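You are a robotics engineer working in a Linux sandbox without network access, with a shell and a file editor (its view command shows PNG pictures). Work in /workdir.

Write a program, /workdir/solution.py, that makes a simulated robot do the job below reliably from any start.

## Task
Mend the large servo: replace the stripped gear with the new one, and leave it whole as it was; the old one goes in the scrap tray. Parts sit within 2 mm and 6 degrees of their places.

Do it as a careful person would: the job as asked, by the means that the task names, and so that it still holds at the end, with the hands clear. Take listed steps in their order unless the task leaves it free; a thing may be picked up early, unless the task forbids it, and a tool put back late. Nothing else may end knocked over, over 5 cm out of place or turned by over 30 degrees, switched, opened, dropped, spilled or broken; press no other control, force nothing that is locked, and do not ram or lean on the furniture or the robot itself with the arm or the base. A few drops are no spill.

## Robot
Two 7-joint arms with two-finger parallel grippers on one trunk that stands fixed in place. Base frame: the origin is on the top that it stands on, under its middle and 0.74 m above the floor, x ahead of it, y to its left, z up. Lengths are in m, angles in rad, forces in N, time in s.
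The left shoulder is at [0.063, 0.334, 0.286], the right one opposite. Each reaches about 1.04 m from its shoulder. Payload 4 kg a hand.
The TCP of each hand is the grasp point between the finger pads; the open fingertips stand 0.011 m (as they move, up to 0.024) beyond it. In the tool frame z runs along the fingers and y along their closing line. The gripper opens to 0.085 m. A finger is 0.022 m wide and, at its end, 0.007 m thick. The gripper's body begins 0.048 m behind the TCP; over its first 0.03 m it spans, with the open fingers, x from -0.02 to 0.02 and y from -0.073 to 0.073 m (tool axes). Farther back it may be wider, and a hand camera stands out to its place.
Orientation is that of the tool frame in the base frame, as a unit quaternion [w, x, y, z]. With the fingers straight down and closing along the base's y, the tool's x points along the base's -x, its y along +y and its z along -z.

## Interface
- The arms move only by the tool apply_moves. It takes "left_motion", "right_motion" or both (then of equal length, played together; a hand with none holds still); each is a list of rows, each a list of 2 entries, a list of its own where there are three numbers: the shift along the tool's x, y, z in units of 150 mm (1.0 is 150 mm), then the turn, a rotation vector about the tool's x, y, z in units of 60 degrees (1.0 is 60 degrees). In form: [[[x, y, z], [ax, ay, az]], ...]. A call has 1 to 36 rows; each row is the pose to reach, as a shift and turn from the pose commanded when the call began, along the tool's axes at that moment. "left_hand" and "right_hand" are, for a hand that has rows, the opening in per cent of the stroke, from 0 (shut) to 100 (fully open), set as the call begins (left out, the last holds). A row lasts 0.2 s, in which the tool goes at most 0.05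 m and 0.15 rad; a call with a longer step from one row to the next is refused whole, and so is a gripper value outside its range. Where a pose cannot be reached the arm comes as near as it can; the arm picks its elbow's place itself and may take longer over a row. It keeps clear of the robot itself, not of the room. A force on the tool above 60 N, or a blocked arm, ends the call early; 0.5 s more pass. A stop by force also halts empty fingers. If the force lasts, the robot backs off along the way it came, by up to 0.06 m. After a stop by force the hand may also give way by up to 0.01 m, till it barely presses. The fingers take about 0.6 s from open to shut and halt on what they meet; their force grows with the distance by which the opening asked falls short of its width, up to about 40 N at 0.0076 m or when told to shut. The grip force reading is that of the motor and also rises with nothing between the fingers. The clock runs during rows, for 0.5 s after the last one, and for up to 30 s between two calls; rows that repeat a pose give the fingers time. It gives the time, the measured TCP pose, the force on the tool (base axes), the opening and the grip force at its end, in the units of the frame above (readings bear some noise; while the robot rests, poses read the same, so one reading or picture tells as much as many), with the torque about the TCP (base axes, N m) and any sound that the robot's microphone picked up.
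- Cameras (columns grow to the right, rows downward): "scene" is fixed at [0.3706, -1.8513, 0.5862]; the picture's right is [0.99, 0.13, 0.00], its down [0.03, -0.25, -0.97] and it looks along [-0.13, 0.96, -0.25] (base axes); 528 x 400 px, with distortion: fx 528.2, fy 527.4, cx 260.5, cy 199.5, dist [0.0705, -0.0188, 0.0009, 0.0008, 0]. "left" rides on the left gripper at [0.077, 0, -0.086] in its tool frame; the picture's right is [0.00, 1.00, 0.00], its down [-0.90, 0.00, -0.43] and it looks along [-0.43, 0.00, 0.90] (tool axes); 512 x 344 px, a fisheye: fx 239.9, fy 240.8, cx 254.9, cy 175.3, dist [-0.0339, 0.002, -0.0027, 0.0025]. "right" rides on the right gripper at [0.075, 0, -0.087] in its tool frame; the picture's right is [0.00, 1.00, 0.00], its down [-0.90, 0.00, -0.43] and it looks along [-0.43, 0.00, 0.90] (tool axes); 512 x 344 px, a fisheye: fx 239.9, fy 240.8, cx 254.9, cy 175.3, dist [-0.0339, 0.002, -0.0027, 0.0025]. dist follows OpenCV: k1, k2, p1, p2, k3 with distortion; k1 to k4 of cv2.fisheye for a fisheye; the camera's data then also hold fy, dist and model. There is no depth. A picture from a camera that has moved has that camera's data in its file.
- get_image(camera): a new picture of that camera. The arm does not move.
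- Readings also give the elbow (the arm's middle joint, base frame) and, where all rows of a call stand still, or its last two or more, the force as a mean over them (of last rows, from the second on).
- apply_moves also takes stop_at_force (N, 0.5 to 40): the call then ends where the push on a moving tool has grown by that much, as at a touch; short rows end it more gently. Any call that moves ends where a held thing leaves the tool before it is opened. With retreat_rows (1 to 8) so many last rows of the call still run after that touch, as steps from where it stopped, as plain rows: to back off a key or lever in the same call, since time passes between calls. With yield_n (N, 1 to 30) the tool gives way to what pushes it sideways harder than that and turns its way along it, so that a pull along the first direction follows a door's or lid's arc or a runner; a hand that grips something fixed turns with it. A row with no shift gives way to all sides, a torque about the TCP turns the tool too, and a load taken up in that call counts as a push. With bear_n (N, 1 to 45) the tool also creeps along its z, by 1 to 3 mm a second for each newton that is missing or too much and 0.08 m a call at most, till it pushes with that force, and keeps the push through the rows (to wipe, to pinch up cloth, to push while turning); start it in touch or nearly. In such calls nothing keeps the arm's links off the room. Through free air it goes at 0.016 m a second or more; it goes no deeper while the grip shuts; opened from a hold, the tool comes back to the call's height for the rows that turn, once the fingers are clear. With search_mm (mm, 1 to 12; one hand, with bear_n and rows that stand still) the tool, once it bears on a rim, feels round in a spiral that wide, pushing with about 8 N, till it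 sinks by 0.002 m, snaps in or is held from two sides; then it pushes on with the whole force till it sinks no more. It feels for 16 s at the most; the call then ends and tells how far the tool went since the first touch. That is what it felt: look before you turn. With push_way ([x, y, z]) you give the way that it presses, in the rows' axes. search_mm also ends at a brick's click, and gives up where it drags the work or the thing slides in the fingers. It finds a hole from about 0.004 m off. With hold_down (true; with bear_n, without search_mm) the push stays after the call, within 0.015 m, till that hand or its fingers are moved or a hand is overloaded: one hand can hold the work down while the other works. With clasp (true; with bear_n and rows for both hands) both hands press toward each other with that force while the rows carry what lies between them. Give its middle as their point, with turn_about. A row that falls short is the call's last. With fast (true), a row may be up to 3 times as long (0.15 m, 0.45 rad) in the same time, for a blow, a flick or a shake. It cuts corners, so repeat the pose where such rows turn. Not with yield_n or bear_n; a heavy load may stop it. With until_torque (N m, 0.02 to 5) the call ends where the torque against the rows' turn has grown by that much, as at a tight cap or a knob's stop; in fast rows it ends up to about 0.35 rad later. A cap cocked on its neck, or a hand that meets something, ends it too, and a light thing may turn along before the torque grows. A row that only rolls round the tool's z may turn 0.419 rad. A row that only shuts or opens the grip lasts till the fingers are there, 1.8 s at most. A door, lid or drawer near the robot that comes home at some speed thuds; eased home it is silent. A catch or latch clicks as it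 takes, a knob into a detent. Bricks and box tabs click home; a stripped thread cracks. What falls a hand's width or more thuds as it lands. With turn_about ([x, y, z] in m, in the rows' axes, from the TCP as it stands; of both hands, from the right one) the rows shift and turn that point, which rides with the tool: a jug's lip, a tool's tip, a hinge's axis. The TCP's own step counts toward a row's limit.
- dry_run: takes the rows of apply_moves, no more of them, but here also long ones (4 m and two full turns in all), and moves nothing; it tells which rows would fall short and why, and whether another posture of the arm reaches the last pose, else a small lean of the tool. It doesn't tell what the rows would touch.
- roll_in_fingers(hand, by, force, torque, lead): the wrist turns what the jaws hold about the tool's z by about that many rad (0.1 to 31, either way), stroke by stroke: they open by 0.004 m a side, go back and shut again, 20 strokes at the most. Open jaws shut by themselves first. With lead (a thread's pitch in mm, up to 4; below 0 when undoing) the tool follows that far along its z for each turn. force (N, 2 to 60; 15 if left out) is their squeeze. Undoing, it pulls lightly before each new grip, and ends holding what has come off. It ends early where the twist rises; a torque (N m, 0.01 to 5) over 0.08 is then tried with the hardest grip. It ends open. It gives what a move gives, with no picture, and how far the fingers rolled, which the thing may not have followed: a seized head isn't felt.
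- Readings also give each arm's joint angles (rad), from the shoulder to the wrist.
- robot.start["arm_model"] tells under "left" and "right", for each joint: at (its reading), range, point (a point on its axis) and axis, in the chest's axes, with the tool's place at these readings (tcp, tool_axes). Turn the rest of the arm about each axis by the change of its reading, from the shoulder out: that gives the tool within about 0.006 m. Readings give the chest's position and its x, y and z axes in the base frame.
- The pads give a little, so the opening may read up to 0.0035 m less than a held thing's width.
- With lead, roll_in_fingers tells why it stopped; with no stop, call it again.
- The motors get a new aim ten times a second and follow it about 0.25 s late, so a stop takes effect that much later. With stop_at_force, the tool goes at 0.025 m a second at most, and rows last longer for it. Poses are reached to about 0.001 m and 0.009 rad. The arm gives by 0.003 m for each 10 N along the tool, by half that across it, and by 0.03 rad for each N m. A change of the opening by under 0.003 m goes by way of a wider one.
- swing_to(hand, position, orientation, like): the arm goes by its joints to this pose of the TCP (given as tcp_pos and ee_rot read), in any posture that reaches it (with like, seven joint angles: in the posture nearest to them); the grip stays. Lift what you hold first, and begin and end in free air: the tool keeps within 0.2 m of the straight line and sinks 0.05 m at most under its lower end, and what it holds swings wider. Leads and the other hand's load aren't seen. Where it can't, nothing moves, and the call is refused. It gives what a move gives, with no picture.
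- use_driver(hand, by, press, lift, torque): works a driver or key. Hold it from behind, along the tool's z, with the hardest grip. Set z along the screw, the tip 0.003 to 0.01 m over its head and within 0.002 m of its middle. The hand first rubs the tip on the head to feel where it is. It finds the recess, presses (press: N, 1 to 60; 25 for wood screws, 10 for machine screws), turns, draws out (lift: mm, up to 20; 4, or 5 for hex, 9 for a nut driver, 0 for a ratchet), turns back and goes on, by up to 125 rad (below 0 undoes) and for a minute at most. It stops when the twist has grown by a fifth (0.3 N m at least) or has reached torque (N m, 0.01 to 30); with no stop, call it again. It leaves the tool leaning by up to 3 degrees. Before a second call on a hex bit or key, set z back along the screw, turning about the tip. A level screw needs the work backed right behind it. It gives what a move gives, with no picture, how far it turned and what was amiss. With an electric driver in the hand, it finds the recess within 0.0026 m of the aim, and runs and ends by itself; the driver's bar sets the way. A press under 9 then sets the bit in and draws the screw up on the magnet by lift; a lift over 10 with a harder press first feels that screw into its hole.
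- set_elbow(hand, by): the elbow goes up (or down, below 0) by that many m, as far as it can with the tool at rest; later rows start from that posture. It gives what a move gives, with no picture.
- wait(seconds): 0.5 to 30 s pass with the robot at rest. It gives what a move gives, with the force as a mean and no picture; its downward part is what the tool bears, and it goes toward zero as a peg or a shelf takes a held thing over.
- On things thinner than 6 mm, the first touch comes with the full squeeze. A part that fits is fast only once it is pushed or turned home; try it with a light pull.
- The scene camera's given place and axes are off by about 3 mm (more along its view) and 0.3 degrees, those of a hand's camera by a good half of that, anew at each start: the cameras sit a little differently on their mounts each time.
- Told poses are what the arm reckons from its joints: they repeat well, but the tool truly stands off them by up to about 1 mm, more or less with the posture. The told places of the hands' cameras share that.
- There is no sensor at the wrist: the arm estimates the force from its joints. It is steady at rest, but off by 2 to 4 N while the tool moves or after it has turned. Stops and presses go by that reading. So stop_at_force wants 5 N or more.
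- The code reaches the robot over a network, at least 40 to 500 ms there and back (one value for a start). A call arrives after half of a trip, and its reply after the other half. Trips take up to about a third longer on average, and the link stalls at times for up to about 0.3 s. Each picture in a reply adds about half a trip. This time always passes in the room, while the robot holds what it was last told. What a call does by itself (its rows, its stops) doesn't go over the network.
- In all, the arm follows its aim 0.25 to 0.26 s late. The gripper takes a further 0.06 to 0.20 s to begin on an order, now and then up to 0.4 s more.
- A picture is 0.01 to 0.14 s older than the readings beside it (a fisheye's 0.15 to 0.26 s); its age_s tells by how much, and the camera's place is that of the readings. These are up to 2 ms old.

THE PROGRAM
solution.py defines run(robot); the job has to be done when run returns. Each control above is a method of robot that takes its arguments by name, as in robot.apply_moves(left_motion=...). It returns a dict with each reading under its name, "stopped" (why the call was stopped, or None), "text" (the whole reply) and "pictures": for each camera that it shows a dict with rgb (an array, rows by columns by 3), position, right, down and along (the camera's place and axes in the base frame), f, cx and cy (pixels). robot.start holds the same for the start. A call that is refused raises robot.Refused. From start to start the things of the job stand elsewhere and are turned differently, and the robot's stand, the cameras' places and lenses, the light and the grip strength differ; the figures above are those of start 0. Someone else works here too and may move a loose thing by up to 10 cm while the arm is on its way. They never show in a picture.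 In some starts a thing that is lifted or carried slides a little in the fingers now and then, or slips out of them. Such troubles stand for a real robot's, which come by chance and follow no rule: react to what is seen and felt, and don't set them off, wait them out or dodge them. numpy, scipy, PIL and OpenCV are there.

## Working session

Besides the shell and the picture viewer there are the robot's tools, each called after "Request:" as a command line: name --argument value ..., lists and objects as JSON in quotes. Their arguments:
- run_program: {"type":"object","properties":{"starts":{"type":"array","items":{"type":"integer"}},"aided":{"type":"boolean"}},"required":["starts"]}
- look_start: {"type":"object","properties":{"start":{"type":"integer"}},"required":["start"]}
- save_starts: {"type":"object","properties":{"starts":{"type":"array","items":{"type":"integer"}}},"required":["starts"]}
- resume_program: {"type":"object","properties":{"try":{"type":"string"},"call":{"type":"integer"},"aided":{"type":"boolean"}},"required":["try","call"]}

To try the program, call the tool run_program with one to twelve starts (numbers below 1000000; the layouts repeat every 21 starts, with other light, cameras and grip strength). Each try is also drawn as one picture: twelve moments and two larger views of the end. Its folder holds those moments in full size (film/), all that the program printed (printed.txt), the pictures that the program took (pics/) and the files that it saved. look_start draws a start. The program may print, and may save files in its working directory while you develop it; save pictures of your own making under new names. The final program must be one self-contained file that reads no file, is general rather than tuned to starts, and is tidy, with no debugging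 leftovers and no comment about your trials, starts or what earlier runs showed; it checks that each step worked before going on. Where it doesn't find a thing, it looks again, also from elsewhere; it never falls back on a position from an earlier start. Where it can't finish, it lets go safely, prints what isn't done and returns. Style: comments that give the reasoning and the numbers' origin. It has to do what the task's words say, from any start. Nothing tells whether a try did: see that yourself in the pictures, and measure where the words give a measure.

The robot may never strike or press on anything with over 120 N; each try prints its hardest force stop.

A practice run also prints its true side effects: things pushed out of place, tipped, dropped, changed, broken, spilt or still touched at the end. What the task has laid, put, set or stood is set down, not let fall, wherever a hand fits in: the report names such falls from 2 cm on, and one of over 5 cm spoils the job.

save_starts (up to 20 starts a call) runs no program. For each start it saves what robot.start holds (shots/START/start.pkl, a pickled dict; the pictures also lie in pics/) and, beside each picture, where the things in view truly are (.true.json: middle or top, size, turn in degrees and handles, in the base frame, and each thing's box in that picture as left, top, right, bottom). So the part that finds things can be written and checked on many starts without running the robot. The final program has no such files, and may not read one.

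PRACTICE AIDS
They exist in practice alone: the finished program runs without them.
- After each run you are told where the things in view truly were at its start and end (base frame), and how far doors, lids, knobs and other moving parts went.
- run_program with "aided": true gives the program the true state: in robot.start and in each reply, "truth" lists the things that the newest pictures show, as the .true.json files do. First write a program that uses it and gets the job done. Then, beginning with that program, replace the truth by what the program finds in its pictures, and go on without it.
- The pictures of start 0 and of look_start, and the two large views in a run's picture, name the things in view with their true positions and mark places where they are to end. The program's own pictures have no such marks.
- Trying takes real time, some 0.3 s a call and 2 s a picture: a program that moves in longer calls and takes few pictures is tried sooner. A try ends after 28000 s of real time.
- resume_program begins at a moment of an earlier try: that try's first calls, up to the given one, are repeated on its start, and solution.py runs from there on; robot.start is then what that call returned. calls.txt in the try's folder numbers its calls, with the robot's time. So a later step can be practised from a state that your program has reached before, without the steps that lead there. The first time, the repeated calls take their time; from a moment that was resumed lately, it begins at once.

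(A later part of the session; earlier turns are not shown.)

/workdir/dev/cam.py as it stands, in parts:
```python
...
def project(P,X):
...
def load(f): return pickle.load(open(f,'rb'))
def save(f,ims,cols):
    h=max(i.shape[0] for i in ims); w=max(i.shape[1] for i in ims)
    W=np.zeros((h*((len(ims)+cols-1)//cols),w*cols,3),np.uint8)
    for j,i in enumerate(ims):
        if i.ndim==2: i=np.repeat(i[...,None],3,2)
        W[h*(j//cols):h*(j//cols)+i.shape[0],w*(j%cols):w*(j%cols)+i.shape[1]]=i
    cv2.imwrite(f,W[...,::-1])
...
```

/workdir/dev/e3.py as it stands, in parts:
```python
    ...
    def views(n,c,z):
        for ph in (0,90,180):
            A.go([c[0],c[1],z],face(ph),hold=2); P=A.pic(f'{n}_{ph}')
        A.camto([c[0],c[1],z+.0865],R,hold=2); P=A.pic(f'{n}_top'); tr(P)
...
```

Request:
run_program --starts '[105,106,107,108,112,116,117,120]' --aided true

```text
start 105: the program ran to its end; ended at 34 s after 15 calls; force stops 0; side effects: none; picture: runs/008_start105/film.png
truly, at the start (base frame, m): new gear middle [0.071, -0.227, 0.012], turned 65.0 degrees; gear cover middle [0.123, -0.23, 0.062], turned 90.0 degrees; drive wheel middle [0.123, -0.214, 0.086], turned 90.0 degrees; scrap top [0.262, -0.112, 0.004], turned 114.0 degrees; puzzle piece middle [0.223, -0.621, 0.009], turned 3.0 degrees; gear holder middle [0.214, -0.41, 0.011], turned 84.0 degrees; scrap tray middle [0.262, -0.112, 0.012], turned 114.0 degrees; puzzle piece middle [0.223, -0.718, 0.009], turned 179.0 degrees
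truly, at the end (base frame, m): new gear middle [0.071, -0.227, 0.012], turned 65.0 degrees; gear cover middle [0.123, -0.23, 0.062], turned 90.0 degrees; drive wheel middle [0.123, -0.214, 0.086], turned 90.0 degrees; scrap top [0.262, -0.112, 0.004], turned 114.0 degrees; scrap tray middle [0.262, -0.112, 0.012], turned 114.0 degrees; gear holder middle [0.214, -0.41, 0.011], turned 84.0 degrees; trackball ball middle [0.127, 0.027, 0.025], turned -36.0 degrees; small dish middle [0.127, 0.027, 0.011], turned 61.0 degrees; leaflet middle [-0.16, -0.333, 0.133], turned 70.0 degrees; small dish middle [0.073, -0.62, 0.011], turned 90.0 degrees; puzzle piece middle [0.223, -0.621, 0.009], turned 3.0 degrees

start 106: the program ran to its end; ended at 31 s after 17 calls; force stops 0; side effects: none; picture: runs/008_start106/film.png
truly, at the start (base frame, m): new gear middle [0.161, 0.321, 0.008], turned 45.0 degrees; gear cover middle [0.177, 0.03, 0.062], turned -90.0 degrees; drive wheel middle [0.177, 0.014, 0.086], turned -90.0 degrees; scrap top [0.275, -0.013, 0.004], turned 92.0 degrees; leaflet middle [0.504, 0.001, 0.133], turned -94.0 degrees; scrap tray middle [0.275, -0.013, 0.012], turned 92.0 degrees; trackball ball middle [0.238, -0.247, 0.025], turned 179.0 degrees; small dish middle [0.238, -0.247, 0.011], turned -84.0 degrees; puzzle piece middle [0.217, 0.518, 0.009], turned 179.0 degrees; puzzle piece middle [0.217, 0.615, 0.009], turned -88.0 degrees; small dish middle [0.227, 0.42, 0.011], turned -90.0 degrees; position card middle [0.466, -0.435, 0.124], turned -90.0 degrees
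truly, at the end (base frame, m): new gear middle [0.161, 0.321, 0.008], turned 45.0 degrees; gear cover middle [0.177, 0.03, 0.062], turned -90.0 degrees; drive wheel middle [0.177, 0.014, 0.086], turned -90.0 degrees; scrap top [0.275, -0.013, 0.004], turned 92.0 degrees; scrap tray middle [0.275, -0.013, 0.012], turned 92.0 degrees; gear holder middle [0.121, 0.147, 0.011], turned -121.0 degrees; trackball ball middle [0.238, -0.247, 0.025], turned 179.0 degrees; leaflet middle [0.504, 0.001, 0.133], turned -94.0 degrees; small dish middle [0.238, -0.247, 0.011], turned -84.0 degrees; small dish middle [0.227, 0.42, 0.011], turned -90.0 degrees; puzzle piece middle [0.217, 0.518, 0.009], turned 179.0 degrees; puzzle piece middle [0.077, 0.421, 0.009], turned -177.0 degrees; puzzle piece middle [0.217, 0.615, 0.009], turned -88.0 degrees

start 107: the program ran to its end; ended at 30 s after 17 calls; force stops 0; side effects: none; picture: runs/008_start107/film.png
truly, at the start (base frame, m): new gear middle [0.266, 0.554, 0.008], turned -84.0 degrees; gear cover middle [0.173, 0.52, 0.062], turned 90.0 degrees; drive wheel middle [0.173, 0.536, 0.086], turned 90.0 degrees; scrap top [0.093, 0.598, 0.004], turned 62.0 degrees; trackball ball middle [0.099, 0.749, 0.025], turned 16.0 degrees; scrap tray middle [0.093, 0.598, 0.012], turned 62.0 degrees; small dish middle [0.099, 0.749, 0.011], turned 113.0 degrees; puzzle piece middle [0.273, 0.032, 0.009], turned 179.0 degrees; puzzle piece middle [0.273, 0.129, 0.009], turned 3.0 degrees; puzzle piece middle [0.273, -0.065, 0.009], turned 87.0 degrees; puzzle piece middle [0.133, 0.032, 0.009], turned -1.0 degrees; leaflet middle [-0.119, 0.442, 0.133], turned 84.0 degrees; puzzle piece middle [0.133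, -0.065, 0.009], turned 92.0 degrees; small dish middle [0.123, 0.13, 0.011], turned 90.0 degrees
truly, at the end (base frame, m): new gear middle [0.266, 0.554, 0.008], turned -84.0 degrees; gear cover middle [0.173, 0.52, 0.062], turned 90.0 degrees; drive wheel middle [0.173, 0.536, 0.086], turned 90.0 degrees; scrap top [0.093, 0.598, 0.004], turned 62.0 degrees; scrap tray middle [0.093, 0.598, 0.012], turned 62.0 degrees; gear holder middle [0.22, 0.323, 0.011], turned 117.0 degrees; trackball ball middle [0.099, 0.749, 0.025], turned 16.0 degrees; small dish middle [0.099, 0.749, 0.011], turned 113.0 degrees; leaflet middle [-0.119, 0.442, 0.133], turned 84.0 degrees; puzzle piece middle [0.273, -0.065, 0.009], turned 87.0 degrees; small dish middle [0.123, 0.13, 0.011], turned 90.0 degrees; puzzle piece middle [0.273, 0.129, 0.009], turned 3.0 degrees

start 108: the program ran to its end; ended at 31 s after 17 calls; force stops 0; side effects: none; picture: runs/008_start108/film.png
truly, at the start (base frame, m): new gear middle [0.119, 0.22, 0.02], turned -101.0 degrees; gear cover middle [0.177, 0.03, 0.062], turned -90.0 degrees; drive wheel middle [0.177, 0.014, 0.086], turned -90.0 degrees; scrap top [0.067, -0.151, 0.004], turned -92.0 degrees; leaflet middle [0.461, 0.106, 0.133], turned -91.0 degrees; trackball ball middle [0.246, -0.151, 0.025], turned 167.0 degrees; small dish middle [0.246, -0.151, 0.011], turned -96.0 degrees; position card middle [0.466, -0.435, 0.124], turned -90.0 degrees; small dish middle [0.227, 0.42, 0.011], turned -90.0 degrees; gear holder middle [0.136, 0.198, 0.011], turned -112.0 degrees
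truly, at the end (base frame, m): new gear middle [0.119, 0.22, 0.02], turned -101.0 degrees; gear cover middle [0.177, 0.03, 0.062], turned -90.0 degrees; drive wheel middle [0.177, 0.014, 0.086], turned -90.0 degrees; scrap top [0.067, -0.151, 0.004], turned -92.0 degrees; gear holder middle [0.136, 0.198, 0.011], turned -112.0 degrees; trackball ball middle [0.246, -0.151, 0.025], turned 167.0 degrees; small dish middle [0.246, -0.151, 0.011], turned -96.0 degrees; scrap tray middle [0.067, -0.151, 0.012], turned -92.0 degrees; leaflet middle [0.461, 0.106, 0.133], turned -91.0 degrees; small dish middle [0.227, 0.42, 0.011], turned -90.0 degrees; puzzle piece middle [0.217, 0.518, 0.009], turned 179.0 degrees; puzzle piece middle [0.077, 0.421, 0.009], turned -177.0 degrees; puzzle piece middle [0.217, 0.615, 0.009], turned -88.0 degrees

start 112: the program ran to its end; ended at 31 s after 17 calls; force stops 0; side effects: none; picture: runs/008_start112/film.png
truly, at the start (base frame, m): new gear middle [0.064, 0.237, 0.008], turned 51.0 degrees; gear cover middle [0.177, 0.03, 0.062], turned -90.0 degrees; drive wheel middle [0.177, 0.014, 0.086], turned -90.0 degrees; scrap top [0.133, -0.146, 0.004], turned -58.0 degrees; leaflet middle [0.366, 0.134, 0.133], turned -91.0 degrees; trackball ball middle [0.295, -0.176, 0.025], turned 154.0 degrees; small dish middle [0.295, -0.176, 0.011], turned -109.0 degrees; small dish middle [0.227, 0.42, 0.011], turned -90.0 degrees; scrap tray middle [0.133, -0.146, 0.012], turned -58.0 degrees; puzzle piece middle [0.217, 0.518, 0.009], turned 179.0 degrees; gear holder middle [0.2, 0.225, 0.011], turned -100.0 degrees; position card middle [0.466, -0.435, 0.124], turned -90.0 degrees
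truly, at the end (base frame, m): new gear middle [0.064, 0.237, 0.008], turned 51.0 degrees; gear cover middle [0.177, 0.03, 0.062], turned -90.0 degrees; drive wheel middle [0.177, 0.014, 0.086], turned -90.0 degrees; scrap top [0.133, -0.146, 0.004], turned -58.0 degrees; leaflet middle [0.366, 0.134, 0.133], turned -91.0 degrees; gear holder middle [0.2, 0.225, 0.011], turned -100.0 degrees; scrap tray middle [0.133, -0.146, 0.012], turned -58.0 degrees; trackball ball middle [0.295, -0.176, 0.025], turned 154.0 degrees; small dish middle [0.295, -0.176, 0.011], turned -109.0 degrees; small dish middle [0.227, 0.42, 0.011], turned -90.0 degrees; puzzle piece middle [0.217, 0.518, 0.009], turned 179.0 degrees; puzzle piece middle [0.077, 0.421, 0.009], turned -177.0 degrees; puzzle piece middle [0.217, 0.615, 0.009], turned -88.0 degrees

start 116: the program ran to its end; ended at 33 s after 17 calls; force stops 0; side effects: none; picture: runs/008_start116/film.png
truly, at the start (base frame, m): new gear middle [0.124, 0.007, 0.011], turned 0.0 degrees; gear cover middle [0.177, 0.03, 0.062], turned -90.0 degrees; drive wheel middle [0.177, 0.014, 0.086], turned -90.0 degrees; scrap top [0.274, 0.076, 0.004], turned -76.0 degrees; leaflet middle [0.449, 0.009, 0.133], turned -89.0 degrees; trackball ball middle [0.24, -0.15, 0.025], turned -177.0 degrees; small dish middle [0.24, -0.15, 0.011], turned -80.0 degrees; scrap tray middle [0.274, 0.076, 0.012], turned -76.0 degrees; small dish middle [0.227, 0.42, 0.011], turned -90.0 degrees; position card middle [0.466, -0.435, 0.124], turned -90.0 degrees; puzzle piece middle [0.217, 0.518, 0.009], turned 179.0 degrees; gear holder middle [0.112, 0.186, 0.011], turned -80.0 degrees
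truly, at the end (base frame, m): new gear middle [0.124, 0.007, 0.011], turned 0.0 degrees; gear cover middle [0.177, 0.03, 0.062], turned -90.0 degrees; drive wheel middle [0.177, 0.014, 0.086], turned -90.0 degrees; scrap top [0.274, 0.076, 0.004], turned -76.0 degrees; scrap tray middle [0.274, 0.076, 0.012], turned -76.0 degrees; gear holder middle [0.112, 0.186, 0.011], turned -80.0 degrees; trackball ball middle [0.24, -0.15, 0.025], turned -177.0 degrees; small dish middle [0.24, -0.15, 0.011], turned -80.0 degrees; leaflet middle [0.449, 0.009, 0.133], turned -89.0 degrees; small dish middle [0.227, 0.42, 0.011], turned -90.0 degrees; puzzle piece middle [0.217, 0.518, 0.009], turned 179.0 degrees; puzzle piece middle [0.077, 0.421, 0.009], turned -177.0 degrees; puzzle piece middle [0.217, 0.615, 0.009], turned -88.0 degrees

start 117: the program ran to its end; ended at 33 s after 17 calls; force stops 0; side effects: none; picture: runs/008_start117/film.png
truly, at the start (base frame, m): new gear middle [0.056, 0.134, 0.014], turned 162.0 degrees; gear cover middle [0.127, 0.08, 0.062], turned -90.0 degrees; drive wheel middle [0.127, 0.064, 0.086], turned -90.0 degrees; scrap top [0.144, -0.131, 0.004], turned -71.0 degrees; leaflet middle [0.366, 0.165, 0.133], turned -82.0 degrees; trackball ball middle [0.261, -0.119, 0.025], turned 173.0 degrees; small dish middle [0.261, -0.119, 0.011], turned -91.0 degrees; scrap tray middle [0.144, -0.131, 0.012], turned -71.0 degrees; small dish middle [0.177, 0.47, 0.011], turned -90.0 degrees; puzzle piece middle [0.167, 0.568, 0.009], turned 179.0 degrees; position card middle [0.416, -0.385, 0.124], turned -90.0 degrees
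truly, at the end (base frame, m): new gear middle [0.056, 0.134, 0.014], turned 162.0 degrees; gear cover middle [0.127, 0.08, 0.062], turned -90.0 degrees; drive wheel middle [0.127, 0.064, 0.086], turned -90.0 degrees; scrap top [0.144, -0.131, 0.004], turned -71.0 degrees; gear holder middle [-0.004, 0.176, 0.011], turned -67.0 degrees; leaflet middle [0.366, 0.165, 0.133], turned -82.0 degrees; scrap tray middle [0.144, -0.131, 0.012], turned -71.0 degrees; trackball ball middle [0.261, -0.119, 0.025], turned 173.0 degrees; small dish middle [0.261, -0.119, 0.011], turned -91.0 degrees; small dish middle [0.177, 0.47, 0.011], turned -90.0 degrees; puzzle piece middle [0.027, 0.471, 0.009], turned -177.0 degrees; puzzle piece middle [0.167, 0.568, 0.009], turned 179.0 degrees

start 120: the program ran to its end; ended at 28 s after 15 calls; force stops 0; side effects: none; picture: runs/008_start120/film.png
truly, at the start (base frame, m): new gear middle [0.221, -0.402, 0.008], turned -168.0 degrees; gear cover middle [0.123, -0.23, 0.062], turned 90.0 degrees; drive wheel middle [0.123, -0.214, 0.086], turned 90.0 degrees; scrap top [0.225, -0.061, 0.004], turned 88.0 degrees; puzzle piece middle [0.223, -0.621, 0.009], turned 3.0 degrees; puzzle piece middle [0.223, -0.718, 0.009], turned 179.0 degrees; puzzle piece middle [0.223, -0.815, 0.009], turned 87.0 degrees; scrap tray middle [0.225, -0.061, 0.012], turned 88.0 degrees
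truly, at the end (base frame, m): new gear middle [0.221, -0.402, 0.008], turned -168.0 degrees; gear cover middle [0.123, -0.23, 0.062], turned 90.0 degrees; drive wheel middle [0.123, -0.214, 0.086], turned 90.0 degrees; scrap top [0.225, -0.061, 0.004], turned 88.0 degrees; gear holder middle [0.218, -0.289, 0.011], turned 66.0 degrees; trackball ball middle [0.082, -0.085, 0.025], turned -8.0 degrees; small dish middle [0.082, -0.085, 0.011], turned 88.0 degrees; scrap tray middle [0.225, -0.061, 0.012], turned 88.0 degrees; leaflet middle [-0.187, -0.209, 0.133], turned 84.0 degrees; small dish middle [0.073, -0.62, 0.011], turned 90.0 degrees; puzzle piece middle [0.223, -0.621, 0.009], turned 3.0 degrees
```

```bash
cd /workdir; ls -la --time-style=full-iso runs/008*/{solution.py,printed.txt} | cut -c38-
```

```text
2-23 03:38:38.819469480 +0000 runs/008_start105/printed.txt
2-23 03:38:38.494017585 +0000 runs/008_start105/solution.py
2-23 03:38:46.169939556 +0000 runs/008_start106/printed.txt
2-23 03:38:45.820810764 +0000 runs/008_start106/solution.py
2-23 03:37:22.355292596 +0000 runs/008_start107/printed.txt
2-23 03:37:21.981030479 +0000 runs/008_start107/solution.py
2-23 03:38:33.654895704 +0000 runs/008_start108/printed.txt
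2-23 03:38:33.335822611 +0000 runs/008_start108/solution.py
2-23 03:37:29.802534765 +0000 runs/008_start112/printed.txt
2-23 03:37:29.461141857 +0000 runs/008_start112/solution.py
2-23 03:37:27.812847987 +0000 runs/008_start116/printed.txt
2-23 03:37:27.481943392 +0000 runs/008_start116/solution.py
2-23 03:37:27.879473506 +0000 runs/008_start117/printed.txt
2-23 03:37:27.522199346 +0000 runs/008_start117/solution.py
2-23 03:38:45.832844484 +0000 runs/008_start120/printed.txt
2-23 03:38:45.469300315 +0000 runs/008_start120/solution.py
```

```bash
cd /workdir; cat > /tmp/v.py <<'E'
import sys,glob; sys.path.insert(0,'dev')
from cam import *
ims=[]
for f in sorted(glob.glob('runs/008*/views.pkl')):
    V=load(f); ims+=[V[0]['rgb'],V[-1]['rgb']]
save('pics/a.png',ims,4)
E
python3 /tmp/v.py
```

```text
(no output)
```

View /workdir/pics/a.png

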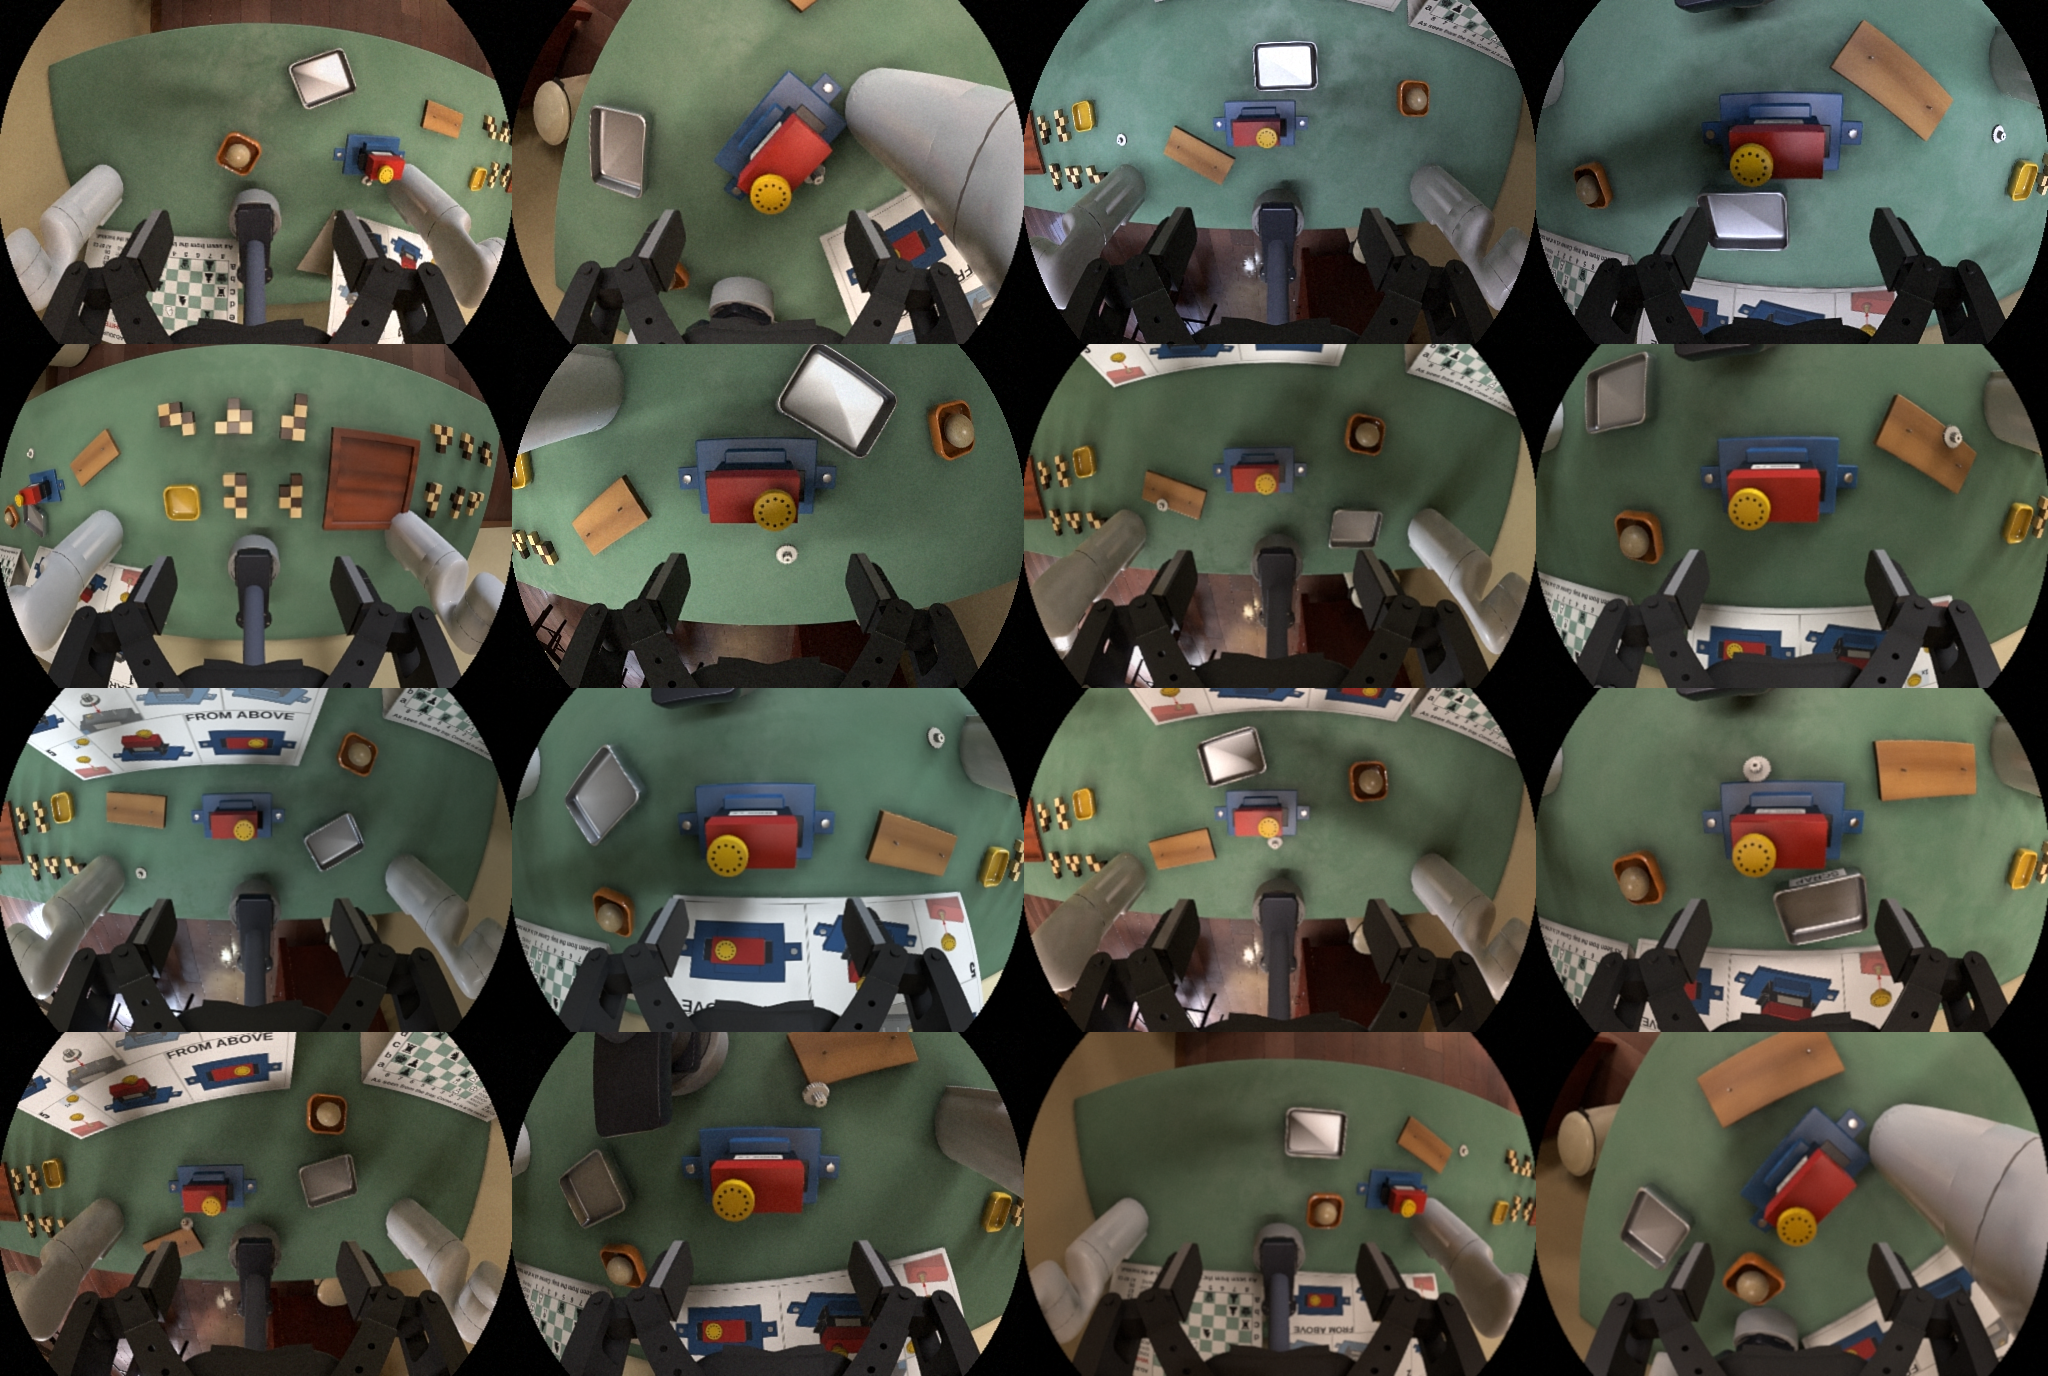

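```bash
cd /workdir; cat > /tmp/v.py <<'E'
import sys,glob; sys.path.insert(0,'dev')
from cam import *
np.set_printoptions(precision=2,suppress=True,linewidth=200)
def table(rgb):
    f=rgb.reshape(-1,3).astype(float)+1; g=np.log(f[:,1]**2/f[:,0]/f[:,2])/2
    m=(g>.12)&(f[:,1]>35)&(f[:,1]>f[:,0]*.95)&(f[:,2]>.5*f[:,1]); return np.median(f[m],0)
ims=[]
for f in sorted(glob.glob('runs/008*/views.pkl')):
    V=load(f); P=V[0]; t=table(P['rgb'])
    def at(P,X):
        u,v=np.round(project(P,X)).astype(int); return P['rgb'][v-1:v+2,u-1:u+2].reshape(-1,3).mean(0)
    w=at(P,[.06,.29,.1])+at(P,[.06,-.29,.1])
    print(f[5:18],t,table(V[-1]['rgb']),table(V[3]['rgb']),'t/white',(t/w)/(t/w)[1])
    P=V[-1]; t=table(P['rgb']); n=cv2.GaussianBlur(P['rgb'].astype(np.float32),(0,0),.8)/t*[88,120,92]
    L=np.log(n+6); a=L[...,0]-L[...,1]; b=L[...,2]-L[...,1]
    if len(ims)<9 or '117' in f: ims+=[np.clip(n,0,255).astype(np.uint8),np.clip(128+300*np.minimum(-a,-b),0,255).astype(np.uint8),np.clip(n/(n.sum(2,keepdims=True)+10)*900-172,0,255).astype(np.uint8)]
save('pics/a.png',ims,3)
E
python3 /tmp/v.py
```

```text
008_start105/ [ 97. 110.  85.] [106. 121.  94.] [118. 137. 104.] t/white [0.82 1.   0.84]
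008_start106/ [ 94. 120. 113.] [ 93. 121. 113.] [110. 137. 109.] t/white [0.81 1.   0.96]
008_start107/ [ 94. 114.  90.] [ 84. 105.  84.] [ 92. 115.  92.] t/white [0.8  1.   0.86]
008_start108/ [67. 80. 62.] [69. 83. 64.] [77. 93. 66.] t/white [0.82 1.   0.81]
008_start112/ [66. 84. 72.] [ 80. 103.  88.] [ 85. 111.  93.] t/white [0.82 1.   0.88]
008_start116/ [ 96. 111.  87.] [ 97. 112.  88.] [108. 133. 106.] t/white [0.81 1.   0.87]
008_start117/ [66. 77. 58.] [62. 73. 56.] [76. 88. 67.] t/white [0.8  1.   0.81]
008_start120/ [74. 83. 63.] [88. 98. 75.] [ 97. 118.  94.] t/white [0.79 1.   0.87]
```

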